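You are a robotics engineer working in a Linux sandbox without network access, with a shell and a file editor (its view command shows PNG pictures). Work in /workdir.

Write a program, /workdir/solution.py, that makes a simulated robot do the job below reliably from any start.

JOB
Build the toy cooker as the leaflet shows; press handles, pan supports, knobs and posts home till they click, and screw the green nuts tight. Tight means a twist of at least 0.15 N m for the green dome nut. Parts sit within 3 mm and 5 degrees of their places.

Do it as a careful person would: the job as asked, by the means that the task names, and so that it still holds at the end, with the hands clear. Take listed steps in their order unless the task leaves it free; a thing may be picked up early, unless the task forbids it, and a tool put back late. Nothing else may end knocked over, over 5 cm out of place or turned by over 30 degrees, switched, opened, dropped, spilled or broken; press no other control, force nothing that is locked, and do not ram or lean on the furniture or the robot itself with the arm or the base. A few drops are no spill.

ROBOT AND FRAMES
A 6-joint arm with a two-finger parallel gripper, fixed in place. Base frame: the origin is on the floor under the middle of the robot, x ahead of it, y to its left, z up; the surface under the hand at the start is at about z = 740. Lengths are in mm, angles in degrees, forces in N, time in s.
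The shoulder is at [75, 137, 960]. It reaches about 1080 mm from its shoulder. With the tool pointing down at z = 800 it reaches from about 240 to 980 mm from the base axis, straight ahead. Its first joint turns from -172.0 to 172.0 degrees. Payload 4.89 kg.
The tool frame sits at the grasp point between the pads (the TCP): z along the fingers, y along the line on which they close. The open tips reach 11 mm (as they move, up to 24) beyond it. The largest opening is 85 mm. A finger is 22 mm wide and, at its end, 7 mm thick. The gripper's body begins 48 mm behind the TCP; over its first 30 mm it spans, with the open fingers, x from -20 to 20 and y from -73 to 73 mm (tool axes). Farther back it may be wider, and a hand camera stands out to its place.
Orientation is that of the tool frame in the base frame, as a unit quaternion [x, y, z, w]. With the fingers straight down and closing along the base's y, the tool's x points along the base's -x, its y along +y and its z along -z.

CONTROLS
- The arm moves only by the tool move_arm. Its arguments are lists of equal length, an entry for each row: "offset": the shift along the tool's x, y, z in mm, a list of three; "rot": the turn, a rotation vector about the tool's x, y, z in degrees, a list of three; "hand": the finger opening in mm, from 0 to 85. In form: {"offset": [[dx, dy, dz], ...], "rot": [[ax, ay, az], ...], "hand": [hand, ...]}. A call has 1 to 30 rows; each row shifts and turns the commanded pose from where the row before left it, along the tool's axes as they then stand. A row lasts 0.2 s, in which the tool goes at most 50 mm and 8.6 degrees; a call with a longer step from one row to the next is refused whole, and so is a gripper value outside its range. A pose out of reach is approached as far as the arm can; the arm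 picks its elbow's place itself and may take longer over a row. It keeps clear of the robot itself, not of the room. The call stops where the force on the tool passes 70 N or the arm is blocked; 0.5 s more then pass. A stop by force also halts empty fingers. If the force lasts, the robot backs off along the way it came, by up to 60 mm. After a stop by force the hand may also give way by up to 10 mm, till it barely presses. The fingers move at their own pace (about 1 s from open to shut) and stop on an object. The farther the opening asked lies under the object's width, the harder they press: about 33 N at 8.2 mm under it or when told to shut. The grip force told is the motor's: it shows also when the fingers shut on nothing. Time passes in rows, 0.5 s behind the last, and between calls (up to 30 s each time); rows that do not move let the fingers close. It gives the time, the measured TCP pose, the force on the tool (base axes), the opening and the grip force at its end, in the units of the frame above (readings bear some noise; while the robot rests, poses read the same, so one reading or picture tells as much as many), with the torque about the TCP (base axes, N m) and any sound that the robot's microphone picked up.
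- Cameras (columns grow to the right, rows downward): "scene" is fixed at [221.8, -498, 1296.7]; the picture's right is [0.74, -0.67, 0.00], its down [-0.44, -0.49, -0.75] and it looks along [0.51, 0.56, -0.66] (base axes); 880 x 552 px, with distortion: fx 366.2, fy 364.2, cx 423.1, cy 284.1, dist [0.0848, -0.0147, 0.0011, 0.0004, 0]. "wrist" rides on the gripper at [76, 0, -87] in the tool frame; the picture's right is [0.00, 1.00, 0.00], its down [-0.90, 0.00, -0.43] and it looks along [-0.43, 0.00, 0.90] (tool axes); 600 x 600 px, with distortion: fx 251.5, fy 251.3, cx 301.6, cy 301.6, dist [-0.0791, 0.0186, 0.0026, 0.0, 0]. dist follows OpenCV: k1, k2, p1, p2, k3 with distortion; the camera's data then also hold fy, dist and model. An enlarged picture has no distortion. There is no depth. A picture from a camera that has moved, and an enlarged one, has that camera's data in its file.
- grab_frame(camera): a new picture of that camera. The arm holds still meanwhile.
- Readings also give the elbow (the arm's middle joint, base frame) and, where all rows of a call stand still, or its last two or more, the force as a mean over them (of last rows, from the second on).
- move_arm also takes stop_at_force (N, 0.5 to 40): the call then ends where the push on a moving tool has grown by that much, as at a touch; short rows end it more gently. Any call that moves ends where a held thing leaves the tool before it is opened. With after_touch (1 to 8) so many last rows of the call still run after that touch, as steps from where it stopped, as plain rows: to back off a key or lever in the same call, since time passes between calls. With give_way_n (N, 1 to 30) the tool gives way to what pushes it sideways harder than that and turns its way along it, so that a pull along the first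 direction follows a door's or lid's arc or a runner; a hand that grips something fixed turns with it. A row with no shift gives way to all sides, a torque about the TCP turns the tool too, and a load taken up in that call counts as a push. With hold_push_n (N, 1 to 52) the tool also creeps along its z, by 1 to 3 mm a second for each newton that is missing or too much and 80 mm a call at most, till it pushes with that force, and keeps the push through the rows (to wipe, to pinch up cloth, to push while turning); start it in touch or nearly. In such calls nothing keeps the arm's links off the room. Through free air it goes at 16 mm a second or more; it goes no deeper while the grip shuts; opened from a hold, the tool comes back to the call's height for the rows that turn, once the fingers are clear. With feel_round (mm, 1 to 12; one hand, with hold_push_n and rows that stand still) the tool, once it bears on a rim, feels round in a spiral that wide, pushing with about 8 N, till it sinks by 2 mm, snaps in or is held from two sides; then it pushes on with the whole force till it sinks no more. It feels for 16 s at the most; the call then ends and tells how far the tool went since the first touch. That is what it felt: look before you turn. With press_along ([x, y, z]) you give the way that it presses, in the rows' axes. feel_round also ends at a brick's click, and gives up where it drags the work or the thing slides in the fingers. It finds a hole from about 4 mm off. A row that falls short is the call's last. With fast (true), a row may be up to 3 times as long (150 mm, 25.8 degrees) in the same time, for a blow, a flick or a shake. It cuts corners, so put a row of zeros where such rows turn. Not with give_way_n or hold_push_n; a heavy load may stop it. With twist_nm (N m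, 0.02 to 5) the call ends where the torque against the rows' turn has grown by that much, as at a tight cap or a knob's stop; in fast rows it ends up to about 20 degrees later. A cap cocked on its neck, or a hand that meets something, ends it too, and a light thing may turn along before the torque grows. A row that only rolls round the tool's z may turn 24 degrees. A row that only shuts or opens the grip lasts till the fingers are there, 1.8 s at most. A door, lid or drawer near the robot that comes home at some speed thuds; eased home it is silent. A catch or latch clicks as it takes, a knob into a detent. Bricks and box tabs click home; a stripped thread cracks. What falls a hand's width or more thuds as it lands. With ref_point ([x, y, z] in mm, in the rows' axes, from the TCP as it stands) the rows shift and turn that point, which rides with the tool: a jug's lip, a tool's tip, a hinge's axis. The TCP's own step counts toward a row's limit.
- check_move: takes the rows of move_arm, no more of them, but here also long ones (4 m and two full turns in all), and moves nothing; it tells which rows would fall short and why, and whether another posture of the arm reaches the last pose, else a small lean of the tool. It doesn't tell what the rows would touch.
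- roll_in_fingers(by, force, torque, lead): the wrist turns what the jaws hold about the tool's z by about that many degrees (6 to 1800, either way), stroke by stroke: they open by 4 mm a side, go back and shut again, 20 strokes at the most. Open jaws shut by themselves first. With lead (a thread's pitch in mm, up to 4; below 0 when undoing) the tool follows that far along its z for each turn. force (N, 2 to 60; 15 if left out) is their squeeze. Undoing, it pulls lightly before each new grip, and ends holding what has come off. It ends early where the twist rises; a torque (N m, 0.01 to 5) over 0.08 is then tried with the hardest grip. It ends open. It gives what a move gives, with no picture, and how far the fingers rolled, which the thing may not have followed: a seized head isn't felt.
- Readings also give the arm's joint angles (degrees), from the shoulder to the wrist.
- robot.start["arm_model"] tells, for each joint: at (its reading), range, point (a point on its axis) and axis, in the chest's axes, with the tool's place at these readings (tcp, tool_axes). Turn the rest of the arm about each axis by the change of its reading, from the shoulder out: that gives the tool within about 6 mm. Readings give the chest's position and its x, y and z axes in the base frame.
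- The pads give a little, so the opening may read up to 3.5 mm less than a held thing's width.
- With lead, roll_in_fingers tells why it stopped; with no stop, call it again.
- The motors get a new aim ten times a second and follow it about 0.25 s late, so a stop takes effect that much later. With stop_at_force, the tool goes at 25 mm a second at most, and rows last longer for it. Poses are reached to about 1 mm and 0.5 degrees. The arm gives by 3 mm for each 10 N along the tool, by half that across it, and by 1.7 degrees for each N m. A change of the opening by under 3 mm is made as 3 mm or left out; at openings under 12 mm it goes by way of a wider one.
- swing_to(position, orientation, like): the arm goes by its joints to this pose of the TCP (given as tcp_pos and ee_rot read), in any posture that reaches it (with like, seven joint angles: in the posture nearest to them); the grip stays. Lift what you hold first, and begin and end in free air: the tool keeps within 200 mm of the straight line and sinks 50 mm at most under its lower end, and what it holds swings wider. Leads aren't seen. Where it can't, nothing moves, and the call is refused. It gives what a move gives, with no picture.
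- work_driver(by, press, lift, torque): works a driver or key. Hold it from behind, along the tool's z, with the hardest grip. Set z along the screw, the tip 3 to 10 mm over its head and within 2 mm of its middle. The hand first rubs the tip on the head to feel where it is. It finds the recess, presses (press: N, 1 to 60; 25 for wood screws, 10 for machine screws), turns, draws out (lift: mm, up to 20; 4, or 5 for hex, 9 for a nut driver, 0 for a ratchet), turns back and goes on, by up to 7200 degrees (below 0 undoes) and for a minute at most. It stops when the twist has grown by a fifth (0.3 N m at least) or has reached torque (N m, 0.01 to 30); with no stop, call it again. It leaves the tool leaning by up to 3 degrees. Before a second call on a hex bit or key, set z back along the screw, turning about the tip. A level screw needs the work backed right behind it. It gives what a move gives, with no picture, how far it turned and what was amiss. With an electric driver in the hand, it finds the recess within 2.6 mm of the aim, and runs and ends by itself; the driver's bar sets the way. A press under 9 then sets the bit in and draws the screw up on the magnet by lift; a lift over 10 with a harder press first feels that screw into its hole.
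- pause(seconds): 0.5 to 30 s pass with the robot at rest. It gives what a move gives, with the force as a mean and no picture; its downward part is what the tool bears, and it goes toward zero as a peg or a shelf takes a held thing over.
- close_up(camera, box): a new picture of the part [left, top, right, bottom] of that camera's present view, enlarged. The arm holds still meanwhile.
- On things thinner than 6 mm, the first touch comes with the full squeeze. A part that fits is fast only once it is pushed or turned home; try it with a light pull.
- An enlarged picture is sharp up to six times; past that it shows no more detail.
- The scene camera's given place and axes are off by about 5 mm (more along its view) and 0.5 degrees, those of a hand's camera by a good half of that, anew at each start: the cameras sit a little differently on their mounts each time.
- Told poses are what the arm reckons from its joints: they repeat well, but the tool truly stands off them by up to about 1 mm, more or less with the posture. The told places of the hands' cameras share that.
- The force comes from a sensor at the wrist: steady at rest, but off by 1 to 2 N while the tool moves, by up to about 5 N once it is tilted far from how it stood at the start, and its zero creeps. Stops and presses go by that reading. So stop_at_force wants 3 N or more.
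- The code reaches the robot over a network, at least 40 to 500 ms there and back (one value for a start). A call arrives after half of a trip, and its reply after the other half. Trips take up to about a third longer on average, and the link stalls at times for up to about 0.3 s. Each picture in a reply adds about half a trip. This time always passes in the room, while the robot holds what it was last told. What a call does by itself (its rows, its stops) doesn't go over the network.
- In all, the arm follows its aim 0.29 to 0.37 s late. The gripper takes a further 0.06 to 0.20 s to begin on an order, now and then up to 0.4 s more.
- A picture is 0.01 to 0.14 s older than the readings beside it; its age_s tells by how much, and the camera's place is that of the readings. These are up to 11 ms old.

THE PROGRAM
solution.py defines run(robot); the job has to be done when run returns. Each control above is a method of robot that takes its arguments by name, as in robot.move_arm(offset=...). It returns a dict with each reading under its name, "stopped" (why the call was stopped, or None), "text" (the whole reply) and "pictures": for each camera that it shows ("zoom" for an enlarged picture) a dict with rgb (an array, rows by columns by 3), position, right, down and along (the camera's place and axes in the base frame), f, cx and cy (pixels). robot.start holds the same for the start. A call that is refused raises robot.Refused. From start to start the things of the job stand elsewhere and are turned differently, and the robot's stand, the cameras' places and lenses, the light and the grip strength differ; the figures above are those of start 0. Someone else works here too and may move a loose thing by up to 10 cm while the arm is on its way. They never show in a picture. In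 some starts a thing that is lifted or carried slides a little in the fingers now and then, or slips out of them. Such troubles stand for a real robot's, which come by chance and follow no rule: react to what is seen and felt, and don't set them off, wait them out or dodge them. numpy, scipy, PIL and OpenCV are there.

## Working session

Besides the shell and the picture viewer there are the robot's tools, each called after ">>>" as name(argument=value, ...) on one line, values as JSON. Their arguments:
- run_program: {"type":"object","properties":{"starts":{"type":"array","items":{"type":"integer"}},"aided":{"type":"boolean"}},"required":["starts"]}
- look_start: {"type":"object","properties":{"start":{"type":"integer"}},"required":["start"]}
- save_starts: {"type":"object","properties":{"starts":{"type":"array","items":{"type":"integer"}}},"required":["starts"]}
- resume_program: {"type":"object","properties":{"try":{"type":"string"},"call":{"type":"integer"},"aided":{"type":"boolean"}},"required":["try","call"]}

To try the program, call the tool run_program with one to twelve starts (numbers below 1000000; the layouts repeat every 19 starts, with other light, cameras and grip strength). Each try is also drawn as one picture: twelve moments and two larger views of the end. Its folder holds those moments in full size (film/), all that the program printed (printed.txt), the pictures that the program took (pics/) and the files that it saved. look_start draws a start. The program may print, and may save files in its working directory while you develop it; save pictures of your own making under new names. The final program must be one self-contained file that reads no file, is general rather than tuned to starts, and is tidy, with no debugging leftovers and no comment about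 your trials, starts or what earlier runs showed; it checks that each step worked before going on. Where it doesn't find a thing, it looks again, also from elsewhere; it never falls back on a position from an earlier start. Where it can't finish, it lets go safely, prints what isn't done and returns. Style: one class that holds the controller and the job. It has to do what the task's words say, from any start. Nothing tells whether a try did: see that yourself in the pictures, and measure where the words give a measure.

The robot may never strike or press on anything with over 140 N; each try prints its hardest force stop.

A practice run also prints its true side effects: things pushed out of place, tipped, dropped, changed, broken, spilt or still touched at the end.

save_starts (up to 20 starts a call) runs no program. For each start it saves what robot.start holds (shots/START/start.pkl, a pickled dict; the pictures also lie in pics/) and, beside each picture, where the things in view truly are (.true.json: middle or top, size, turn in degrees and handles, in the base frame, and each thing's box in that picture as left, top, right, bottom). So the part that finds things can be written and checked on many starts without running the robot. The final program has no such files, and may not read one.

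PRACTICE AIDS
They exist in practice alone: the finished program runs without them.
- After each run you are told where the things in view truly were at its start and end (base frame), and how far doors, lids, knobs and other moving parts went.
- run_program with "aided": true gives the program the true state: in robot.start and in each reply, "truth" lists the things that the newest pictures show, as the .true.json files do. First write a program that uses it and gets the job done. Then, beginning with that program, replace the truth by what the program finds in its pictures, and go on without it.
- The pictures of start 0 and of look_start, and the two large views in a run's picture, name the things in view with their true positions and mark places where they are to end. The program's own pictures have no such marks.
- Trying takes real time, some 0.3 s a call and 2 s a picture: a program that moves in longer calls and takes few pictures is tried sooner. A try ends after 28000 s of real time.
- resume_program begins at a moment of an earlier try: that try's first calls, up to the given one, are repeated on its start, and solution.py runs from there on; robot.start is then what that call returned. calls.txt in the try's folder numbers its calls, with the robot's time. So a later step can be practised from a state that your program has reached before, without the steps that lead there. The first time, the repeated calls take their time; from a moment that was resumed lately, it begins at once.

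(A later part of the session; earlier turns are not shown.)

```bash
cd /workdir; cat src/10_head* src/50_survey* src/60_plan*
```

```text
"""Builds the toy cooker from its parts, as the leaflet shows.

Lengths are in mm and angles in degrees. A pose is a 4 x 4 matrix. A shape is a list of convex
solids, each given by its corners; the same shapes serve to find things in the hand camera's
pictures and to keep the hand clear of them.
"""
import contextlib
import itertools
from types import SimpleNamespace

import cv2
import numpy as np
from scipy import ndimage
from scipy.optimize import least_squares
from scipy.spatial.transform import Rotation


def pose(x=0.0, y=0.0, z=0.0, yaw=0.0, pitch=0.0, roll=0.0):
    T = np.eye(4)
    T[:3, :3] = Rotation.from_euler("ZYX", [yaw, pitch, roll], degrees=True).as_matrix()
    T[:3, 3] = x, y, z
    return T


def twist(v):
    """The pose for a shift and a rotation vector."""
    T = np.eye(4)
    T[:3, :3] = cv2.Rodrigues(np.radians(np.asarray(v[3:], float)))[0]
    T[:3, 3] = v[:3]
    return T


def untwist(T):
    return np.r_[T[:3, 3], Rotation.from_matrix(T[:3, :3]).as_rotvec(degrees=True)]


def inverse(T):
    S = np.eye(4)
    S[:3, :3] = T[:3, :3].T
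    S[:3, 3] = -T[:3, 3] @ T[:3, :3]
    return S


def carry(T, points):
    return np.asarray(points, float) @ T[:3, :3].T + T[:3, 3]


def shifted(T, shift):
    S = T.copy()
    S[:3, 3] += shift
    return S


def yaw_of(T):
    return np.degrees(np.arctan2(T[1, 0], T[0, 0]))


def apart(A, B):
    """Distance and angle between two poses."""
    v = untwist(inverse(A) @ B)
    return np.linalg.norm(v[:3]), np.linalg.norm(v[3:])


UP = np.array([0.0, 0.0, 1.0])
DOWN = pose(pitch=180)
FAR = 90.0
WRIST_RADIUS, FOREARM_RADIUS = 46.0, 63.0

    # ----------------------------------------------------------------- what is known of the room

    def find(self, name):
        return next((thing for thing in self.things if thing.name == name), None)

    @staticmethod
    def thing(name, T, host=None, seat=None):
        """A thing at a pose, with the way in which it rests there. It moves with its host."""
        what = KINDS[name]
        poses = T @ what.twins
        level = poses[:, 2, :3] @ np.array([rest.pose[2, :3] for rest in what.rests]).T
        twin, rest = np.unravel_index(level.round(6).argmax(), level.shape)
        return SimpleNamespace(name=name, pose=poses[twin], rest=what.rests[rest], host=host,
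                               seat=seat, done=False, examined=False)

    @staticmethod
    def footing(thing):
        """The frame under a thing in which its grips are given."""
        return thing.pose @ inverse(thing.rest.pose)

    def riders(self, host):
        return [thing for thing in self.things if thing.host is host]

    def shift(self, thing, T):
        """Notes a new pose for a thing, and with it for those that it bears."""
        for rider in self.riders(thing):
            rider.pose = T @ inverse(thing.pose) @ rider.pose
        thing.pose = T

    def missing(self, name):
        return KINDS[name].count - sum(thing.name == name for thing in self.things)

    def on_table(self, points, margin):
        return np.all(abs(carry(inverse(self.table.pose), points)[..., :2])
                      < self.table.half - margin, axis=-1)

    def table_region(self):
        corners = carry(self.table.pose, slab(*(2 * self.table.half + 60), 0, 0))[:, :2]
        return corners.min(0), np.ptp(corners, axis=0)

    # ----------------------------------------------------------------------------------- survey

    def tour(self):
        """Pictures of the whole table from two rows of places high over it, other ones each time."""
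        shift = (0, 45, -45)[self.tours % 3]
        self.tours += 1
        self.opening, views = 85.0, []
        for x, y, lean in ((540, -400, 0), (540, -30, 0), (540, 340, 0),
                           (770, 330, 15), (770, -30, 10), (770, -400, 15)):
            self.travel(pose(x - abs(shift), y + shift, self.table_z + 330, pitch=-lean) @ DOWN)
            views.append(self.wide_view())
        return views

    def learn_table(self, views):
        """Takes the table's colour, the commonest ahead of the robot, and its outline."""
        x, y = np.meshgrid(np.arange(520, 940, 8.0), np.arange(-560, 480, 8.0))
        grid = np.c_[x.ravel(), y.ravel(), np.full(x.size, self.table_z)]
        tints = []
        for view in views:
            uv = self.project(view, grid).astype(int)
            uv = uv[np.all((uv >= 0) & (uv < view.rgb.shape[0]), axis=1)]
            tints.append(view.tint[uv[:, 1], uv[:, 0]][~self.cover(view)[uv[:, 1], uv[:, 0]]])
        tints = np.concatenate(tints)
        colour = np.median(tints, axis=0)
        for radius in (0.2, 0.15, 0.1, 0.1, 0.07, 0.07):
            colour = np.median(tints[np.linalg.norm((tints - colour)[:, :2], axis=1) < radius], axis=0)
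        self.table_colour = self.table_colour + colour.astype(np.float32)
        for view in views:
            view.tint = view.tint - colour.astype(np.float32)
        corner, step = np.array([150.0, -1000.0]), 6.0
        chart = self.plan_view(views, "table", self.table_z, corner, (1300, 2000), step)
        labels, _ = ndimage.label(ndimage.binary_opening(chart > 0.5, iterations=2))
        sizes = np.bincount(labels.ravel(), minlength=2)
        sizes[0] = 0
        if sizes.max() < 2000:
            raise Setback("the table is not in sight")
        rows, columns = np.nonzero(sizes[labels] > 0.15 * sizes.max())
        spots = corner + step * np.c_[columns, rows]
        middle, size, angle = cv2.minAreaRect(spots.astype(np.float32))
        turns = round(angle / 90)
        self.table = SimpleNamespace(pose=pose(*middle, self.table_z, angle - 90 * turns),
                                     half=np.roll(size, turns) / 2)

    def settle(self, thing, views, T):
        """Fits a thing that is level, and taken to be near T, to the pictures. What it bears
        counts toward the fit's worth."""
        self.shift(thing, T)
        fit = self.fit(views, thing.name, T, [8, 8, 0, 0, 0, 8], (8, 4, 2), [thing])
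        self.shift(thing, fit.pose)
        for rider in self.riders(thing):
            fit.worth += self.fit(views, rider.name, rider.pose, [1, 1, 0, 0, 0, 0], (2,), [rider]).worth
        return fit

    def locate(self, fixture, views, known=True):
        """Takes anew where the body, the leaflet or the rack stands. If the body has moved, the
        parts that merely rest in it want another look."""
        name = fixture.name
        region = (fixture.pose[:2, 3] - 330, (660, 660)) if known else None
        spots = self.spot(views, name, [fixture.rest], 2, region=region,
                          ignore=[fixture, *self.riders(fixture)])
        starts = [fixture.pose] * known + [T @ pose(yaw=yaw) for score, T in spots if score > 0.8 * spots[0][0]
                                           for yaw in ((0,) if name == "leaflet" else (0, 180))]
        before = fixture.pose
        fits = [self.settle(fixture, views, T) for T in starts]
        self.debug("locate", name, [round(s, 2) for s, _ in spots], [(f.pose[:2, 3].round(1).tolist(), round(float(yaw_of(f.pose)), 1), round(f.share, 2), f.worth) for f in fits])
        best = max(fits, key=lambda fit: fit.worth, default=None)
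        seen = best is not None and max([best.share] + [score for score, _ in spots]) > 0.3
        self.shift(fixture, best.pose if seen else before)
        for rider in self.riders(fixture):
            if rider.name in ("sink", "spout") and apart(before, fixture.pose)[0] > 3:
                rider.done = False
        return seen

    def chart_fixtures(self, views):
        self.things = []
        for name in FIXTURES:
            fixture = self.thing(name, np.eye(4))
            self.things.append(fixture)
            if name == "block":
                self.things += [self.thing(part, place, fixture) for part, place in RACKED]
            if not self.locate(fixture, views, known=False):
                raise Setback(f"the {name} is not in sight")

    def chart_parts(self, views):
        """Adds the loose parts that lie on the table in their usual ways."""
        for name in LOOSE:
            rests = KINDS[name].rests[:2 if name == "spout" else 1]
            spots = self.spot(views, name, rests, KINDS[name].count + 2)
            found = []
            for score, T in spots:
                if score > max(0.4, 0.6 * spots[0][0]):
                    thing = self.thing(name, T)
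                    found.append((score + self.settle(thing, views, thing.pose).share, thing))
            found.sort(key=lambda pair: -pair[0])
            self.debug(name, [round(s, 2) for s, _ in spots], [(t.pose[:2, 3].round().tolist(), round(yaw_of(t.pose)), round(m, 2)) for m, t in found])
            self.things += [thing for merit, thing in found[:KINDS[name].count] if merit > 0.75]

    def circle_body(self):
        """Pictures of the body from all round."""
        body = self.find("body")
        heading = self.joints_for(self.raised(shifted(DOWN, body.pose[:3, 3]), body.pose[2, 3] + 150))[0]
        views = []
        for yaw, lean in zip(range(-150, 151, 60), (0, 22, -15, 22, -15, 0)):
            for share in (1, 0.5, 0):
                T = (pose(*body.pose[:3, 3], yaw=heading + yaw, pitch=180 + share * lean)
                     @ pose(x=-70, z=-150))
                if self.clearance(T, self.opening) > 30:
                    self.travel(T)
                    views.append(self.wide_view())
                    break
        return views

    def calibrate(self, views):
        """Finds how the hand camera sits on its mount: so that all pictures agree on the body."""
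        body = self.find("body")
        marks = np.concatenate([slab(300 * k, 190 * k, 0, 0)[::2] for k in (0.3, 0.8)])
        guesses = []
        for view in views:
            spots = self.spot([view], "body", [body.rest], 1, region=(body.pose[:2, 3] - 240, (480, 480)),
                              ignore=[body])
            T = spots[0][1] if spots else body.pose
            ray = T[:3, 3] - self.camera(view)[:3, 3]
            guesses.append([shifted(T, share * ray) for share in (0, -0.05, 0.05)])
        for reaches in ((8, 4, 2), (3, 1.5, 1.0)):
            fits = [max((self.fit([view], "body", T, [6, 6, 8, 1.5, 1.5, 2], reaches, [body]) for T in starts),
                        key=lambda fit: fit.share) for view, starts in zip(views, guesses)]
            seen = [(view, self.project(view, carry(fit.pose, marks)))
                    for view, fit in zip(views, fits) if fit.share > 0.6]
            self.debug("calibration shares", [round(f.share, 2) for f in fits])
            if len(seen) < 4:
                raise Setback("the body is not where it was seen")

            def misfit(v):
                self.mount_error = twist(v[:6])
                points = carry(pose(*v[6:]), marks)
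                return np.concatenate([(self.project(view, points) - uv).ravel() / 0.3
                                       for view, uv in seen] + [v[:6] / [3, 3, 8, 0.5, 0.5, 0.5]])

            start = np.r_[untwist(self.mount_error), body.pose[:3, 3], yaw_of(body.pose)]
            answer = least_squares(misfit, start, loss="soft_l1", f_scale=2.0).x
            scatter = 0.3 * np.std(misfit(answer)[:-6])
            self.debug("mount", answer.round(2), "rms px", round(scatter, 2))
            if scatter > 1.5:
                raise Setback("the pictures of the body disagree")
            body.pose = pose(*answer[6:])
            guesses = [[body.pose]] * len(views)
        self.table_z = body.pose[2, 3] - body.rest.pose[2, 3]

    def survey(self):
        """Finds the table and the large things, calibrates the camera, then finds the parts."""
        self.mount_error = np.eye(4)
        views = self.tour()
        self.learn_table(views)
        self.chart_fixtures(views)
        self.calibrate(self.circle_body())
        body = self.find("body").pose
        self.chart_fixtures(views)
        moved = apart(body, self.find("body").pose)[0] > 5
        self.find("body").pose = body
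        self.chart_parts(views)
        self.surveyed, self.unsure = True, moved or any(map(self.missing, KINDS))

    # ------------------------------------------------------------- looking for what has strayed

    def shows(self, views, thing):
        """Whether the pictures show a thing's paint where it is thought to be."""
        what, painted, filled = KINDS[thing.name], 0, 1e-6
        for view in views:
            inside = self.silhouette(view, thing.pose, [s for s in what.shape if s.paint == what.paint]) > 0
            inside &= ~self.cover(view, self.maskers(None, self.table_z + 40, [thing]))
            painted, filled = painted + self.painted(view, what.paint)[inside].sum(), filled + inside.sum()
        self.debug("shows", thing.name, round(painted / filled, 2), round(filled))
        return painted > 0.42 * filled

    def look_round(self, point, span):
        """Enlarged pictures, from sides far apart, of what lies round a point."""
        poses = [pose(*point, yaw=yaw, pitch=lean) @ DOWN @ pose(yaw=roll) @ pose(x=-15, z=-95 - 0.45 * span)
                 for lean, yaws in ((0, 1), (18, 8), (36, 8)) for yaw in range(0, 360, 360 // yaws)
                 for roll in range(0, 360, 60)]
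        poses = [T for T in poses if self.clearance(T, self.opening) > 25]
        eyes = np.array([carry(T, self.mount[:3, 3]) for T in poses]).reshape(-1, 3)
        ways = (eyes - point) / np.linalg.norm(eyes - point, axis=1, keepdims=True)
        ball = point + 0.25 * span * np.r_[lathe([(1, 0)], sides=6), [UP]]
        merit = (np.array([-self.hidden(eye, ball).mean() for eye in eyes]) - (ways[:, 2] < 0.72)
                 - np.array([abs(self.joints_for(T)[5]) for T in poses]) / 900)
        novelty, views = 2 * ways[:, 2], []
        for _ in range(min(4, len(poses))):
            best = np.argmax(merit + novelty)
            novelty = np.minimum(novelty, np.linalg.norm(ways - ways[best], axis=1))
            self.travel(poses[best])
            views.append(self.close_view([point], 0.6 * span + 22))
        return views

    def likely_poses(self, views, name, T):
        """The poses in which a thing would best fill the patches of its paint round the pose T."""
        what, shrink = KINDS[name], 5
        own = [s for s in what.shape if s.paint == what.paint]
        centre = self.cloud(own).mean(0)
        point, patches, rays = carry(T, centre), [], []
        for view in views:
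            z = carry(T, what.corners)[:, 2].min() + 8 if what.paint == "wood" else np.inf
            free = ~self.cover(view, self.maskers(what.paint, z))[::shrink, ::shrink]
            labels, _ = ndimage.label(self.painted(view, what.paint)[::shrink, ::shrink] & free)
            near = self.silhouette(view, pose(*point), solids(None, *tube([0 * UP] * 2, what.span / 2 + 8)), shrink)
            sizes = np.bincount(labels[near > 0], minlength=2)[1:]
            if sizes.max() > 40:
                patch = np.isin(labels, 1 + np.flatnonzero(sizes > 0.25 * sizes.max()))
                pixel = np.r_[shrink * np.argwhere(patch).mean(0)[::-1], 1]
                way = self.camera(view)[:3, :3] @ np.linalg.solve(view.K, pixel)
                rays.append((np.eye(3) - np.outer(way, way) / (way @ way), self.camera(view)[:3, 3]))
                patches.append((view, patch, free))
        if len(rays) < 2:
            return []
        point = np.linalg.solve(sum(P for P, _ in rays) + 1e-3 * np.eye(3),
                                sum(P @ eye for P, eye in rays) + 1e-3 * point)

        def overlap(S):
            fills = [(self.silhouette(view, S, own, shrink) > 0) & free for view, _, free in patches]
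            return sum((fill & patch).sum() / (fill | patch).sum() for fill, (_, patch, _) in zip(fills, patches))

        def best(turns, most):
            poses = [shifted(S, point - carry(S, centre)) for S in turns]
            return sorted(poses, key=overlap, reverse=True)[:most]

        tumbled = [twist(np.r_[0, 0, 0, v]) for v in Rotation.random(240, random_state=0).as_rotvec(degrees=True)]
        return (best(tumbled, 3) + [S for rest in what.rests
                                    for S in best([pose(yaw=yaw) @ rest.pose for yaw in range(0, 360, 10)], 2)])

    def slots(self, name):
        """The free places that are meant for a kind of thing: (host, place) pairs."""
        return [(host, place) for host, places in ((self.find("body"), STEPS), (self.find("block"), RACKED))
                for part, place in places if part == name
                and not any(t.seat is place or t.name == name and self.slip(t, host.pose @ place)[0] < 10
                            for t in self.things)]

    @staticmethod
    def slip(thing, T):
        """How far a thing is off a pose: sideways, upward and in angle."""
        poses = inverse(T) @ thing.pose @ KINDS[thing.name].twins
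        off = poses[np.trace(poses, axis1=1, axis2=2).argmax()]
        return np.linalg.norm(off[:2, 3]), off[2, 3], apart(np.eye(4), off)[1]

    def examine(self, name, T):
        """Looks closely for a thing near the pose T, however it lies, and notes it if it is there."""
        what = KINDS[name]
        views = self.look_round(carry(T, what.middle), what.span)
        slots = [(host, place) for host, place in self.slots(name) if apart(host.pose @ place, T)[0] < 80]
        starts = [T] + [host.pose @ place for host, place in slots] + self.likely_poses(views, name, T)
        fits = [self.fit(views, name, S, [5, 5, 5, 12, 12, 12], (6, 3, 1.5)) for S in starts]
        self.debug("examine", name, [(round(f.share, 2), f.worth, round(float(f.pose[2, 2]), 2)) for f in fits])
        best = max(fits, key=lambda fit: fit.worth)
        best = self.fit(views, name, best.pose, [2, 2, 2, 4, 4, 4], (2, 1))
        self.record("examine", views, name, T, best.pose)
        if best.share < 0.35:
            return False
        thing = self.thing(name, best.pose)
        base = self.footing(thing)
        for z in (self.table_z, self.find("body").pose[2, 3]):
            if base[2, 2] > 0.99 and abs(base[2, 3] - z) < 3:
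                thing.pose = pose(*base[:2, 3], z, yaw_of(base)) @ thing.rest.pose
        cloud = carry(thing.pose, self.part_cloud(name))
        for host in (self.find("body"), self.find("block")):
            if cloud[:, 2].min() > self.table_z + 3 and self.gap(cloud, host).min() < 15:
                thing.host = host
        for host, place in slots:
            aside, height, angle = self.slip(thing, host.pose @ place)
            if host.name == "body" and aside < 2 + what.span / 50 and angle < 5 and height < (7 if name == "nut" else 3):
                thing.host, thing.seat = host, place
        thing.examined = True
        self.debug("found", name, thing.pose[:3, 3], "rest", [r is thing.rest for r in what.rests].index(True), "tilt", np.degrees(np.arccos(min(base[2, 2], 1))).round(1), "z", round(base[2, 3] - self.table_z, 1), "share", round(best.share, 2), thing.host and thing.host.name, thing.seat is not None)
        self.things.append(thing)
        return True

    def seek(self, name, views):
        """Examines the places where the pictures show something like a thing that is missing,
        and the one where it was last."""
        what, body = KINDS[name], self.find("body")
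        spots = self.spot(views, name, what.rests[::-1], 3)
        spots += [(score, T) for score, T in
                  self.spot(views, name, what.rests[::-1], 2, body.pose[2, 3] - self.table_z,
                            (body.pose[:2, 3] - 220, (440, 440))) if self.gap(T[None, :3, 3], body)[0] < 25]
        if self.lost and self.lost.name == name:
            spots.append((0.5, self.lost.pose))
        spots += [(0.2, host.pose @ place) for host, place in self.slots(name) if what.paint == "wood"]
        spots.sort(key=lambda pair: -pair[0])
        self.debug("seek", name, [(round(s, 2), T[:3, 3].round().tolist()) for s, T in spots])
        return any(self.examine(name, T) for _, T in spots[:4])

    def take_stock(self):
        """Looks whether everything is where it is thought to be, and seeks what is not."""
        views = self.tour()
        for name in FIXTURES:
            if not self.locate(self.find(name), views) and name == "body":
                raise Setback("the body is not in sight")
        self.things = [t for t in self.things if t.name in FIXTURES or t.host or t.name == "panel"
                       or self.shows(views, t)]
        for name in KINDS:
            while self.missing(name) and self.seek(name, views):
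                pass
        self.lost, self.unsure = None, False

    # --------------------------------------------------------------------------------- planning

    def lookout(self, thing, T):
        """The pose back from a grip at which the finger tips are clear over the thing."""
        top = carry(thing.pose, self.part_cloud(thing.name))[:, 2].max()
        return T @ pose(z=-max(55, (top + 40 - T[2, 3]) / max(-T[2, 2], 0.4)))

    def room_along(self, poses, opening, ignore=()):
        room = np.inf
        for T in poses:
            if room > 0:
                room = min(room, self.clearance(T, opening, ignore, close=True))
        return room

    def room_to_take(self, thing, hold, ignore=()):
        T = self.footing(thing) @ hold.approach
        room = self.room_along((T, self.lookout(thing, T), shifted(T, 30 * UP)), hold.ajar, [thing, *ignore])
        if room > 0 and hold.skew:
            own = self.gap(carry(T, self.hand_cloud(hold.ajar)), thing).min()
            room = room if own > 3 else min(room, own)
        return room

    def best_seat(self, name, seat, load, ajar):
        """Of the turns that give the same seat, the one with most room for the hand, which
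        bears the part at the pose load; and that room."""
        what, body = KINDS[name], self.find("body")
        best, best_room, best_score = None, -np.inf, -np.inf
        for yaw in range(0, 360, what.turn or 15):
            place = seat @ pose(yaw=yaw)
            T = body.pose @ place @ inverse(load)
            room = self.room_along((T, shifted(T, (what.entry + 25) * UP), T @ pose(z=-28)), ajar)
            if room > 0:
                score = min(room, 15) - abs(self.joints_for(T)[5]) / 60
                if score > best_score:
                    best, best_room, best_score = place, room, score
        return best, best_room

    def seat_grips(self, name, rest, seat, need, dearest):
        """The grips with which a part that rests so can be brought to its seat."""
        rooms, good = {}, []
        for hold in () if rest.tips else rest.holds:
            if hold.cost > dearest or hold.skew or (name == "nut" and hold.lean):
                continue
            key = (hold.width, hold.lean, hold.cost if KINDS[name].turn < 180 else id(hold))
            if key not in rooms:
                rooms[key] = self.best_seat(name, seat, inverse(hold.pose) @ rest.pose, hold.ajar)[1]
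            if rooms[key] >= need:
                good.append(hold)
        return good

    def best_grip(self, thing, holds, need, ignore=()):
        """Of these grips, the plainest and roomiest that the thing's place allows, or None."""
        best, best_score = None, -np.inf
        for hold in sorted(holds, key=lambda h: h.cost):
            if 13 - hold.cost <= best_score:
                break
            room = self.room_to_take(thing, hold, ignore)
            if room >= need:
                T = self.footing(thing) @ hold.approach
                tried = sum(np.linalg.norm((T - S)[:3, 3]) + 60 * np.linalg.norm((T - S)[:3, 2])
                            + 60 * np.linalg.norm(np.cross(T[:3, 1], S[:3, 1])) < 20 for S in self.blocked)
                score = (min(room, 24) / 4 + 0.7 * min(room, 10) - hold.cost
                         - abs(self.joints_for(T)[5]) / 200 - 20 * tried)
                if score > best_score:
                    best, best_score = hold, score
        return best

    def layby(self, thing, hold, serving):
        """A pose on the free table into which a grip can lay a thing, and in which it can be taken
        in one of the grips that serving gives for its new rest."""
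        name, load = thing.name, inverse(hold.pose) @ thing.rest.pose
        turned = hold.pose @ pose(pitch=-hold.turn) @ load
        corners = carry(turned, KINDS[name].corners)
        stance = shifted(turned, -np.r_[corners[:, :2].mean(0), corners[:, 2].min()])
        holds = serving(self.thing(name, stance).rest)
        x, y = np.meshgrid(np.arange(350, 900, 25.0), np.arange(-700, 700, 25.0))
        spots = np.c_[x.ravel(), y.ravel(), np.full(x.size, self.table_z + 5)]
        reach = np.linalg.norm((spots - self.shoulder)[:, :2], axis=1)
        spots = spots[self.on_table(spots, 70) & (reach > 420) & (reach < 830)]
        worth = self.distance(spots, [thing]).clip(max=70) - np.linalg.norm(spots - thing.pose[:3, 3], axis=1) / 30
        yaws = yaw_of(self.footing(thing)) + hold.skew + np.array(sorted(range(-180, 180, 20), key=abs))
        topples = abs(hold.turn) > 90
        for _ in range(16 if holds else 0):
            spot = spots[worth.argmax()]
            worth[np.linalg.norm(spots - spot, axis=1) < 70] = -np.inf
            for yaw in yaws:
                T = pose(*spot[:2], self.table_z, yaw) @ stance
                cloud, tool = carry(T, self.part_cloud(name)), T @ inverse(load)
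                if (self.on_table(cloud, 30 + 50 * topples).all()
                        and self.distance(cloud, [thing]).min() > 20 + 25 * topples
                        and self.room_along((tool, tool @ pose(z=-60), shifted(tool, 30 * UP)),
                                            hold.ajar, [thing]) > 10
                        and (topples or self.best_grip(self.thing(name, T), holds, 12, [thing]))):
                    return T
        return None

    def plan(self, thing, seat):
        """A grip for a part, and where to lay it down first if no grip serves both its place
        and its seat; None if there is no way."""
        name, rest = thing.name, thing.rest
        standing = name in ("post", "panel") and rest is KINDS[name].rests[0]
        for need, dearest, tight in ((5.0, 5, False), (3.0, 25, False), (3.0, 25, True)):
            def serving(rest):
                return rest.tips or self.seat_grips(name, rest, seat, need / 2, dearest)

            ways = [cramped([*rest.holds, *rest.spares])] if tight else [serving(rest), rest.holds]
            for holds in ways[:not tight] if standing else ways:
                hold = self.best_grip(thing, holds, need)
                if hold and holds is ways[0] and not (tight or rest.tips):
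                    return SimpleNamespace(thing=thing, hold=hold, layby=None)
                layby = self.layby(thing, hold, serving) if hold else None
                if layby is not None:
                    return SimpleNamespace(thing=thing, hold=hold, layby=layby)
        return None
```

```bash
cd /workdir; cat src/70_hands* src/80_job*
```

```text
    # ---------------------------------------------------------------------------------- looking

    def look_at(self, thing):
        """Takes a thing's place anew from close by. If it is not there, it is given up for lost."""
        view = self.close_view(carry(thing.pose, self.part_cloud(thing.name)), 18)
        shifts = np.r_[[0 * UP], lathe([(6, 0)], sides=6), lathe([(12, 0)], sides=2)]
        fit = max((self.fit([view], thing.name, shifted(thing.pose, shift), [4, 4, 0, 0, 0, 5],
                            (5, 2.5, 1.2, 0.8), [thing])
                   for shift in carry(pose(yaw=yaw_of(self.footing(thing))), shifts)),
                  key=lambda fit: fit.merit)
        self.debug("look", thing.name, untwist(inverse(self.footing(thing)) @ fit.pose @ inverse(thing.rest.pose)), "share %.2f" % fit.share, fit.worth, fit.points)
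        self.record("look", [view], thing.name, thing.pose, fit.pose)
        if fit.share > 0.35 or fit.share > 0.25 and apart(fit.pose, thing.pose)[0] < 3:
            thing.pose = fit.pose
        elif not thing.examined:
            self.give_up(thing, "is not where it was")
        thing.examined = False

    def give_up(self, thing, why):
        self.things, self.lost = self.others(thing), thing
        raise Setback(f"the {thing.name} {why}")

    def load_view(self):
        return self.close_view(carry(self.tool() @ self.held.pose, self.part_cloud(self.held.name)), 14)

    def fit_load(self, view, starts, spread, reaches=(5, 2.5, 1.2, 0.7)):
        """The best fit of the load, as a pose in the hand, from starts that are moved between
        the pads: level, along the fingers and swung."""
        held, tool = self.held, self.tool_in(view)
        lean = np.degrees(np.arctan2(-tool[2, 0], -tool[2, 2]))
        pads = tool @ pose(z=finger_tip(held.hold.width) - 6, pitch=lean)
        starts = [shifted(pads @ pose(x, pitch=swing) @ inverse(pads) @ tool @ held.pose, z * tool[:3, 2])
                  for x, z, swing in starts]
        fit = max((self.fit([view], held.name, T, spread, reaches, axes=pads) for T in starts),
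                  key=lambda fit: fit.merit)
        self.debug("load", held.name, untwist(inverse(pads) @ fit.pose @ inverse(tool @ held.pose) @ pads).round(1), round(fit.share, 2), fit.worth, fit.points)
        self.record("load", [view], held.name, tool @ held.pose, fit.pose)
        fit.pose = inverse(tool) @ fit.pose
        return fit

    def look_at_load(self):
        """Takes anew how the load lies in the fingers: about as it was or, if it clearly fits
        better so, slid or swung between the pads."""
        held, view = self.held, self.load_view()
        across, up, roll, pitch, yaw = (0.7, 3, 3, 3, 3) if held.name == "spout" else (1.5, 1.5, 0.7, 1.5, 1.5)
        swing = 4.0 if KINDS[held.name].span > 45 else 0.7
        fit = self.fit_load(view, [(0, 0, 0)], [across, 1, up, roll, pitch, yaw], (3, 1.5, 0.7))
        for starts in ([(0, 0, 0)], [(0, z, 0) for z in (5, 10, 15, 20, 25, -5, -10, -15)],
                       [(0, 3, 3 * swing), (0, 3, -3 * swing)]):
            other = self.fit_load(view, starts, [0 if held.name == "nut" else 2 * across, 1, 4, roll, swing, yaw])
            if other.merit > fit.merit + 0.3 * fit.points:
                fit = other
        if fit.share > 0.25:
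            held.pose = fit.pose

    def look_across(self):
        """Fits the load where its depth in the fingers is known."""
        return self.fit_load(self.load_view(), [(x, 0, 0) for x in (0, -5, 5)], [3, 1, 0, 0.7, 0, 1.5])

    def look_at_body(self):
        """Takes the body's place anew, as the hand's camera sees it from here; tells how much of
        its outline is where it should be."""
        body, view = self.find("body"), self.wide_view()
        fit = self.fit([view], "body", body.pose, [2, 2, 1, 0, 0, 0.7], (3, 1.5, 0.8), [body])
        self.debug("body", untwist(inverse(body.pose) @ fit.pose), "share %.2f" % fit.share)
        self.record("body", [view], "body", body.pose, fit.pose)
        if fit.share > 0.25:
            self.shift(body, fit.pose)
        return fit.share

    def follow_body(self):
        """Finds the body again from higher up, with the load in hand."""
        body, start, views = self.find("body"), self.aim, []
        for yaw in (0, 70, -70):
            T = pose(*start[:3, 3], yaw=yaw) @ shifted(start, -start[:3, 3])
            T = self.raised(T, max(start[2, 3] + 40, body.pose[2, 3] + 150))
            if self.clearance(T, self.opening, load=True) > 10:
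                self.travel(T)
                views.append(self.wide_view())
        if not self.locate(body, views or [self.wide_view()]):
            raise Setback("the body is not in sight")

    def sits(self, thing, all_round=False):
        """Whether pictures, from here or from all round, show a part in its seat."""
        what = KINDS[thing.name]
        views = (self.look_round(carry(thing.pose, what.middle), what.span) if all_round
                 else [self.close_view(carry(thing.pose, self.part_cloud(thing.name)), 10)])
        fit = self.fit(views, thing.name, thing.pose, [0.7, 0.7, 2, 2, 2, 2], (3, 1.5, 0.8), [thing])
        aside, height, angle = self.slip(thing, fit.pose)
        self.debug("sits", thing.name, np.array([aside, height, angle]), "share %.2f" % fit.share, fit.worth, fit.points)
        self.record("built", views, thing.name, thing.pose, fit.pose)
        seen = fit.worth > -0.25 * fit.points if thing.name == "panel" else fit.share > 0.3
        return seen and aside < 2.5 and height < (2.5 if thing.name == "nut" else 4) and angle < 4

    # --------------------------------------------------------------------------------- handling

    def take(self, thing, hold):
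        """Picks a thing up and lifts it clear, unless a close look shows that there is no room."""
        self.opening = hold.ajar
        self.travel(self.lookout(thing, self.footing(thing) @ hold.approach))
        self.look_at(thing)
        if self.room_to_take(thing, hold) < 0:
            return
        T = self.footing(thing) @ hold.approach
        back = self.lookout(thing, T)
        self.move(back, still=1)
        if self.move(T, stop_at_force=8):
            self.debug("stopped short", untwist(inverse(self.tool()) @ T))
            self.blocked.append(T)
            self.move(back)
            self.give_up(thing, "is in the fingers' way")
        self.trim(T, within=1.2)
        off = (inverse(self.tool()) @ T)[:3, 3] * [1, 0, 1]
        self.set_fingers(hold.width - 10)
        self.debug("grip", thing.name, "lean", hold.lean, "skew", hold.skew, "off", off, "width", self.now["grip_width"], "force", self.now["gripper_force"], self.now["wrist_force"])
        if not self.grips(hold) or self.now["grip_width"] > hold.width + 4:
            self.set_fingers(hold.ajar)
            self.move(back)
            self.give_up(thing, "did not come between the fingers as meant")
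        self.things = self.others(thing)
        self.held = SimpleNamespace(name=thing.name, hold=hold, origin=thing,
                                    pose=pose(*off) @ inverse(hold.pose) @ thing.rest.pose)
        self.lift(30)

    def lift(self, height):
        """Lifts the load off what bears it. If it holds fast there, it is let go."""
        if self.move(shifted(self.aim, height * UP), step=3, stop_at_force=10):
            self.push(2)
            thing = self.thing(self.held.name, self.tool() @ self.held.pose)
            self.let_go(thing)
            self.leave(thing)
            self.give_up(thing, "is stuck")

    def let_go(self, thing):
        """Opens the fingers on the load, which from now on is this thing."""
        held, self.held = self.held, None
        self.things.append(thing)
        self.set_fingers(held.hold.ajar)
        self.aim = self.tool()

    def leave(self, thing):
        """Draws the open hand back from a thing, then up."""
        back = self.aim @ pose(z=-40)
        up = self.raised(back, max(back[2, 3], self.lookout(thing, self.aim)[2, 3]))
        self.send(self.line(self.aim, back, 15) + self.line(back, up, 25), still=3)

    def over(self, T, height):
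        """The tool's pose that holds the load so high over the pose T."""
        return shifted(T, height * UP) @ inverse(self.held.pose)

    def height(self, T):
        return (self.tool() @ self.held.pose)[2, 3] - T[2, 3]

    def push(self, force, **options):
        """Presses straight down, then eases off. Tells whether feeling round found a way in."""
        down = (-self.aim[2, :3]).round(4).tolist()
        sank = self.send([], still=5, hold_push_n=force, press_along=down, **options)
        self.send([], still=4, hold_push_n=2, press_along=down)
        return sank

    def lay_down(self, T, host=None):
        """Lays the load down at the pose T."""
        self.travel(self.over(T, 25))
        self.look_at_load()
        if host:
            self.lower(self.over(T, 18))
            self.trim(self.over(T, 18))
        else:
            self.move(self.over(T, self.height(T)))
        self.move(shifted(self.aim, -(self.height(T) + 4) * UP), step=3, stop_at_force=4)
        self.debug("laid", self.height(T), self.now["stopped"], self.now["wrist_force"])
        thing = self.thing(self.held.name, T, host)
        self.let_go(thing)
        self.leave(thing)
        if self.footing(thing)[2, 2] < 0.9:
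            self.things = self.others(thing)
            self.examine(thing.name, T)

    def hover(self, seat):
        """Brings the load over its seat and looks at both; gives the pose that it is to take."""
        held = self.held
        for tries in range(3):
            place, _ = self.best_seat(held.name, seat, held.pose, held.hold.ajar)
            if place is None:
                raise Setback(f"no room at the seat of the {held.name}")
            self.travel(self.over(self.find("body").pose @ place, KINDS[held.name].entry + 24))
            self.look_at_load()
            if self.look_at_body() > (0.25 if tries else 0.5):
                return self.find("body").pose @ place
            self.follow_body()
        raise Setback("the body is not where it was")

    def gauge(self, T):
        """Sets the load down beside its way in: on the studs or, the panel, on the body. That
        presses it level and tells its depth in the fingers, which pictures leave open. Gives the
        fit of a picture that is taken afterwards."""
        held, entry = self.held, KINDS[self.held.name].entry
        if held.name == "panel":
            beside, level = shifted(T, -24 * self.find("body").pose[:3, 1]), 0.0
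        else:
            beside, level = max((shifted(T, side * self.aim[:3, 1]) for side in (-7, 7)),
                                key=lambda S: self.clearance(self.over(S, entry), held.hold.ajar)), entry
        self.move(self.over(beside, max(self.height(T), entry + 12)))
        self.lower(self.over(beside, level + 22))
        if not self.move(self.over(beside, level - 14), step=4, stop_at_force=5):
            self.move(self.over(beside, entry + 24), step=10)
            raise Setback(f"the {held.name} met nothing beside its seat")
        self.push(6)
        self.status("gauged", T)
        off = inverse(T) @ self.tool() @ held.pose
        held.pose = inverse(self.tool()) @ T @ pose(*off[:2, 3], level, yaw_of(off))
        self.move(shifted(self.aim, (entry + 12 - level) * UP), step=20)
        fit = self.look_across()
        if fit.share > 0.3:
            held.pose = fit.pose
        return fit

    def enter_small(self, T):
        """Lowers a small part into its seat, as far as the finger tips stay clear; a nut, to the
        start of its thread. A low part that bears on the rim feels round. A tall one would only
        swing in the fingers, so it is lifted and tried a little to the side."""
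        name, clicks = self.held.name, self.clicks
        entry, tall, inside = KINDS[name].entry, name in ("spout", "post"), 7 if name == "nut" else 4.5
        floor = max(T[2, 3], self.find("body").pose[2, 3]) + 1.2

        def leeway():
            return carry(self.tool(), self.hand_cloud(self.now["grip_width"]))[:, 2].min() - floor

        def under(height):
            return self.height(T) < height or self.clicks > clicks or leeway() < 1

        if name == "nut":
            self.gauge(T)
        for nudge in NUDGES if tall else NUDGES[:1]:
            above = self.over(shifted(T, T[:3, :2] @ nudge), entry + 4)
            self.lower(above)
            self.trim(above)
            self.status("above", T)
            self.move(shifted(self.aim, -min(entry + 7, leeway()) * UP), step=3, stop_at_force=4)
            self.status("down", T)
            if not under(1.5):
                self.push(8)
                self.status("pushed", T)
            if under(entry - 4):
                break
        if not under(inside) and under(entry - 4 if tall else entry + 6):
            if self.push(10, feel_round=3.5) and name == "nut":
                inside = entry
            self.status("felt", T)
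        return under(inside)

    def enter_long(self, T):
        """Lowers a long part into its seat. It swings in the fingers if an end catches, so it is
        looked at when just inside, and else lifted and tried a little to the side."""
        entry = KINDS[self.held.name].entry
        for nudge in NUDGES:
            before = self.gauge(T)
            above = shifted(T, T[:3, :2] @ nudge)
            self.lower(self.over(above, entry + 3))
            self.trim(self.over(above, entry + 3), lever=130)
            self.status("above", T)
            self.move(shifted(self.aim, -9 * UP), step=1.5, stop_at_force=4)
            self.status("down", T)
            after = self.look_across()
            level = after.share >= 0.5 * before.share and apart(after.pose, before.pose)[0] < 2.5
            if self.height(T) < entry - 4 and (level or before.share < 0.3):
                self.move(shifted(self.aim, -(self.height(T) + 3) * UP), step=4, stop_at_force=6)
                self.status("further", T)
                if self.height(T) < 3:
                    return True
            self.lift(entry + 24 - self.height(T))
            self.look_at_load()
        return False

    def put(self, seat):
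        """Brings the load to its seat, sets it in and looks whether it sits."""
        name, what = self.held.name, KINDS[self.held.name]
        T = self.hover(seat)
        clicks = self.clicks
        if not (self.enter_long(T) if what.span > 200 else self.enter_small(T)):
            self.lift(what.entry + 24 - self.height(T))
            raise Setback(f"the {name} did not go into its seat")
        self.status("pressed", T)
        thing = self.thing(name, T, self.find("body"), seat)
        self.let_go(thing)
        if name != "nut":
            self.leave(thing)
            thing.done = self.clicks > clicks or not what.clicks
            if not self.sits(thing, all_round=name == "panel"):
                self.give_up(thing, "does not sit as it should")
        return thing

    def press_home(self, thing):
        """Presses on a part's top with the shut fingers till it clicks."""
        top = carry(thing.pose, KINDS[thing.name].corners)[:, 2].max()
        poses = [pose(*thing.pose[:2, 3], top + finger_tip(0), yaw_of(self.aim) + 180 + yaw) @ DOWN
                 for yaw in sorted(range(-180, 180, 30), key=abs)]
        T = max(poses, key=lambda T: min(self.clearance(T, 0, [thing], close=True), 10))
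        self.set_fingers(0)
        self.travel(shifted(T, 14 * UP))
        self.move(shifted(T, -3 * UP), step=3, stop_at_force=6)
        clicks = self.clicks
        for force in (20, 35, 50):
            if self.clicks == clicks:
                self.push(force)
                self.debug("top press", force, self.tool()[2, 3] - T[2, 3], self.now["wrist_force"], self.clicks - clicks)
        height = self.tool()[2, 3] - T[2, 3]
        self.move(shifted(self.aim, 40 * UP))
        if self.clicks == clicks and not -4 < height < 2:
            self.give_up(thing, "did not click home")

    def screw(self, nut):
        """Screws a nut down on its stud till it is tight."""
        body, hold = self.find("body"), grip(2 * DOME[0][0], 6.5, 0)
        self.opening = hold.ajar
        home = nut.examined and self.slip(nut, body.pose @ nut.seat)[1] < 2
        if apart(self.aim, nut.pose)[0] > 45:
            place, _ = self.best_seat("nut", nut.seat, inverse(hold.pose), hold.ajar)
            if place is None:
                raise Setback("no room at the nut")
            self.travel(shifted(body.pose @ place @ hold.pose, 50 * UP))
            if self.look_at_body() < 0.25:
                raise Setback("the body is not where it was")
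        nut.pose = body.pose @ nut.seat
        T = pose(*nut.pose[:3, 3], yaw_of(self.aim) + 180) @ hold.pose
        for _ in range(6):
            self.lower(T)
            self.trim(T, within=0.7)
            self.call("roll_in_fingers", by=1800, force=20, torque=0.25, lead=1.0)
            self.aim = self.tool()
            self.debug("rolled", {k: v for k, v in self.now.items() if k in ("stopped", "tcp_pos", "grip_width")}, self.now["text"].split("fingers rolled")[-1][:22].split())
            if self.now["stopped"]:
                break
        tight = "torque asked" in (self.now["stopped"] or "")
        self.leave(nut)
        if not (tight and (home or self.sits(nut))):
            self.give_up(nut, "is not screwed home")

    # -------------------------------------------------------------------------------------- job

    def fetch(self, name, seat):
        """Gets a part into the hand, in a grip that serves for its seat."""
        for _ in range(7):
            loose = [t for t in self.things[::-1] if t.name == name and t.seat is None]
            if not loose:
                raise Setback(f"the {name} is not in sight")
            plan = next(filter(None, (self.plan(thing, seat) for thing in loose)), None)
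            if plan is None:
                break
            self.take(plan.thing, plan.hold)
            if self.held and plan.layby is None:
                return
            if self.held:
                self.lay_down(plan.layby)
        raise Setback(f"no way to take the {name} to its seat")

    def do_step(self, name, seat):
        """Gets a part fast in its seat, from wherever things stand."""
        if not self.surveyed:
            self.survey()
        if self.unsure and not self.held:
            self.take_stock()
        thing = next((t for t in self.things if t.seat is seat), None)
        if thing is None:
            if not self.held:
                self.fetch(name, seat)
            thing = self.put(seat)
        if thing.done:
            return
        if name == "nut":
            self.screw(thing)
        elif KINDS[name].clicks:
            self.press_home(thing)
        elif not (thing.examined or self.sits(thing, all_round=True)):
            self.give_up(thing, "has left its seat")
        thing.done, thing.examined = True, False

    def recover(self, keep):
        """Gets the hand free after a setback. A load is kept, or put back where it was taken."""
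        self.aim, self.unsure = self.tool(), True
        if self.held and not keep:
            self.lay_down(self.held.origin.pose, self.held.origin.host)
        if not self.held:
            self.set_fingers(max(self.opening, 24))
            self.move(self.raised(self.aim, max(self.aim[2, 3], self.table_z + 200)), step=20)

    def persist(self, name, seat, tries=8):
        """Keeps at a step through setbacks; tells whether it got done."""
        for left in reversed(range(tries)):
            try:
                self.do_step(name, seat)
                return True
            except (Setback, self.robot.Refused) as trouble:
                print(f"Setback at the {name}: {trouble}")
                self.debug("SETBACK", trouble)
                self.checkpoint()
            with contextlib.suppress(Setback, self.robot.Refused):
                self.recover(keep=left and (left % 2 or name in ("post", "panel")))
        return False

    def withdraw(self):
        """Sets down whatever is still in the hand, and takes the hand clear."""
        with contextlib.suppress(Setback, self.robot.Refused):
            if self.held:
                self.move(shifted(self.aim, (self.table_z - self.aim[2, 3]) * UP), stop_at_force=4)
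                thing = self.thing(self.held.name, self.tool() @ self.held.pose)
                self.let_go(thing)
                self.leave(thing)
            self.travel(pose(540, -30, self.table_z + 330) @ DOWN)

    def open_steps(self):
        return [(name, seat) for name, seat in STEPS if not any(t.seat is seat and t.done for t in self.things)]

    def build(self):
        """Does the leaflet's steps in their order, and again any that come undone."""
        for _ in range(2 * len(STEPS)):
            self.debug("=====", len(STEPS) - len(self.open_steps()), *[name for name, _ in self.open_steps()[:1]])
            if not (self.open_steps() and self.persist(*self.open_steps()[0])):
                break
            self.checkpoint()
        self.withdraw()
        if self.open_steps():
            print("Not done:", ", ".join(name for name, _ in self.open_steps()))
```

```bash
cd /workdir; cat w/lg.sh; ls runs | tail; ls runs/025* | head -30; cat src/dev_tail.py src/dev_run.py src/dev_drop.py
```

```text
#!/bin/bash
# compact log: lg.sh RUN [sed range]
sed -n "${2:-1,\$}p" runs/$1/log.txt | awk '/ load /{k=$1; if(k==last) next; last=k} {print}' | grep -v -E "shows|locate (leaflet|block)" | sed -E 's/ M \[[^]]*\]//; s/stopped in row [0-9]+: //; s/ +/ /g; s/\[ /[/g; s/^\[([0-9]+) [0-9]+\]/\1/; s/([0-9]\.[0-9]{2})[0-9]+/\1/g' | cut -c1-${W:-125}
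021_start92
022_start92
023_start92
024_start92
025_start79
025_start81
025_start82
025_start83
025_start85
025_start88
runs/025_start79:
calls.txt
film
film.png
log.txt
pics
printed.txt
rec.pkl
replies.txt
solution.py
state_106.pkl
state_108.pkl
state_132.pkl
state_180.pkl
state_191.pkl
state_273.pkl
state_284.pkl
state_335.pkl
state_352.pkl
state_364.pkl
state_390.pkl
state_40.pkl
state_417.pkl
state_441.pkl
state_458.pkl
state_484.pkl
state_511.pkl
state_522.pkl
state_573.pkl
state_618.pkl


import pickle, time, base64, zlib
np.set_printoptions(precision=2, suppress=True, linewidth=200)
LOG = open('log.txt', 'w')
def _debug(self, *a):
    print('[%d %.0f]' % (self.robot.n, self.now.get('time', 0)), *a, file=LOG, flush=True)
class Counted:
    def __init__(s, robot, n=0):
        s._r = robot; s.n = n; s.start = robot.start; s.Refused = robot.Refused; s.truth = {}
        s.note(robot.start)
    def note(s, r):
        for t in r.get('truth', []) or []: s.truth[(t['name'], tuple(t['centre']))] = t
    def __getattr__(s, name):
        f = getattr(s._r, name)
        def g(**k):
            s.n += 1
            r = f(**k); s.note(r)
            print('--', s.n, name, {a: (b if a not in ('offset', 'rot', 'hand') else (len(b) if a != 'hand' else b[-1]) if a != 'offset' else np.sum(b, 0).round(1).tolist()) for a, b in k.items()}, '\n', r['text'], file=TXT, flush=True)
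            return r
        return g
TXT = open('replies.txt', 'w')
CookerBuilder.debug = _debug
def _status(self, word, T):
    self.debug(word, "off", untwist(inverse(T) @ self.tool() @ self.held.pose), "F", self.now["wrist_force"], "M", self.now["wrist_torque"],
               "w", self.now["grip_width"], "clicks", self.clicks, (self.now["stopped"] or "")[:30])
CookerBuilder.status = _status
def pack(b):
    def one(t):
        return t and dict(name=t.name, pose=t.pose, rest=[r is t.rest for r in KINDS[t.name].rests].index(True), host=t.host and t.host.name,
                    seat=None if t.seat is None else [s is t.seat for _, s in STEPS].index(True), done=t.done, examined=t.examined)
    d = {k: v for k, v in b.__dict__.items() if k not in ('robot', 'now', 'clouds', 'lens', 'things', 'lost', 'held', 'mounts', 'rng')}
    d.update(things=[one(t) for t in b.things], lost=one(b.lost), mounts=[b.mount] * 20,
             held=b.held and dict(b.held.__dict__, origin=one(b.held.origin)))
    return d
def unpack(b, d):
    b.blocked = []; b.__dict__.update(d); b.things = []
    def one(t):
        return t and SimpleNamespace(**dict(t, done=t.get('done', t['seat'] is not None), rest=KINDS[t['name']].rests[t['rest']], host=t['host'] and b.find(t['host']), seat=None if t['seat'] is None else STEPS[t['seat']][1]))
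    for t in d['things']: b.things.append(one(t))
    b.lost = one(d['lost']); b.held = d['held'] and SimpleNamespace(**dict(d['held'], origin=one(d['held']['origin'])))
def checkpoint(b):
    pickle.dump(pack(b), open('state_%d.pkl' % b.robot.n, 'wb'))
CookerBuilder.checkpoint = checkpoint
REC = open('rec.pkl', 'wb')
def _record(self, tag, views, name, before, after):
    pickle.dump(dict(tag=tag, call=self.robot.n, name=name, before=before, after=after, state=pack(self),
                     views=[dict(told=v.told, K=v.K, opening=v.opening) for v in views]), REC); REC.flush()
CookerBuilder.record = _record
def run(robot):
    b = CookerBuilder(Counted(robot))
    b.build()
    print('end at', b.now['time'], 'cpu', round(time.process_time()))
# practice runner: lets each part go once during a carry
import random
_send = CookerBuilder.send
def send(self, path, still=2, **options):
    path = list(path)
    drop = getattr(self, 'drop', None)
    if self.held and (drop == 'carry' and len(path) > 6 and not options or drop == 'late' and options.get('stop_at_force') == 10 and still == 3):
        self.drop = None
        k = self.rng.randint(2, len(path) - 1) if drop == 'carry' else len(path)
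        if k > 4: _send(self, path[:k - 3], still=0); path = path[k - 3:]; k = 3
        if drop == 'late':
            _send(self, path[:k - 1], still=0); path = [shifted(path[k - 1], 6 * UP)]; k = 1
        batch = path[:k] + path[k - 1:k] * 2
        rows = np.array([untwist(inverse(a) @ b) for a, b in zip([self.aim] + batch, batch)])
        self.robot.move_arm(offset=rows[:, :3].tolist(), rot=rows[:, 3:].tolist(), hand=[min(85., self.held.hold.width + 12.)] * len(rows))
        self.aim = batch[-1]
        self.debug("DROPPED", drop, self.held.name, (self.aim @ self.held.pose)[:3, 3])
        held = self.held; self.held = None; self.opening = min(85., held.hold.width + 12.)
        _send(self, [], still=6)
        self.lost = self.thing(held.name, self.aim @ held.pose); raise Setback("dropped")
    return _send(self, path, still, **options)
CookerBuilder.send = send
def run(robot):
    b = CookerBuilder(Counted(robot))
    b.rng = random.Random(int(np.asarray(robot.start["pictures"]["wrist"]["rgb"], float).sum()))
    sys_print = print
    import io
    for step, (name, seat) in enumerate(STEPS):
        b.debug("=====", step, name)
        b.drop = b.rng.random() < DROP.get(name, 0.6) and b.rng.choice(['carry'] * 3 + ['late'])
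        with contextlib.redirect_stdout(io.StringIO()):
            done = b.persist(name, seat, tries=5)
        if not done:
            print("NOT DONE", step, name); b.debug("NOT DONE")
            if b.held: b.withdraw()
            if name in ("post", "panel", "rail"): break
        b.checkpoint()
    b.withdraw()
    print('end at', b.now['time'], 'cpu', round(time.process_time()), [n for n, _ in b.open_steps()])
DROP = {"panel": 0, "post": 0.4, "rail": 0.8, "sink": 0.8, "spout": 0.8}
```

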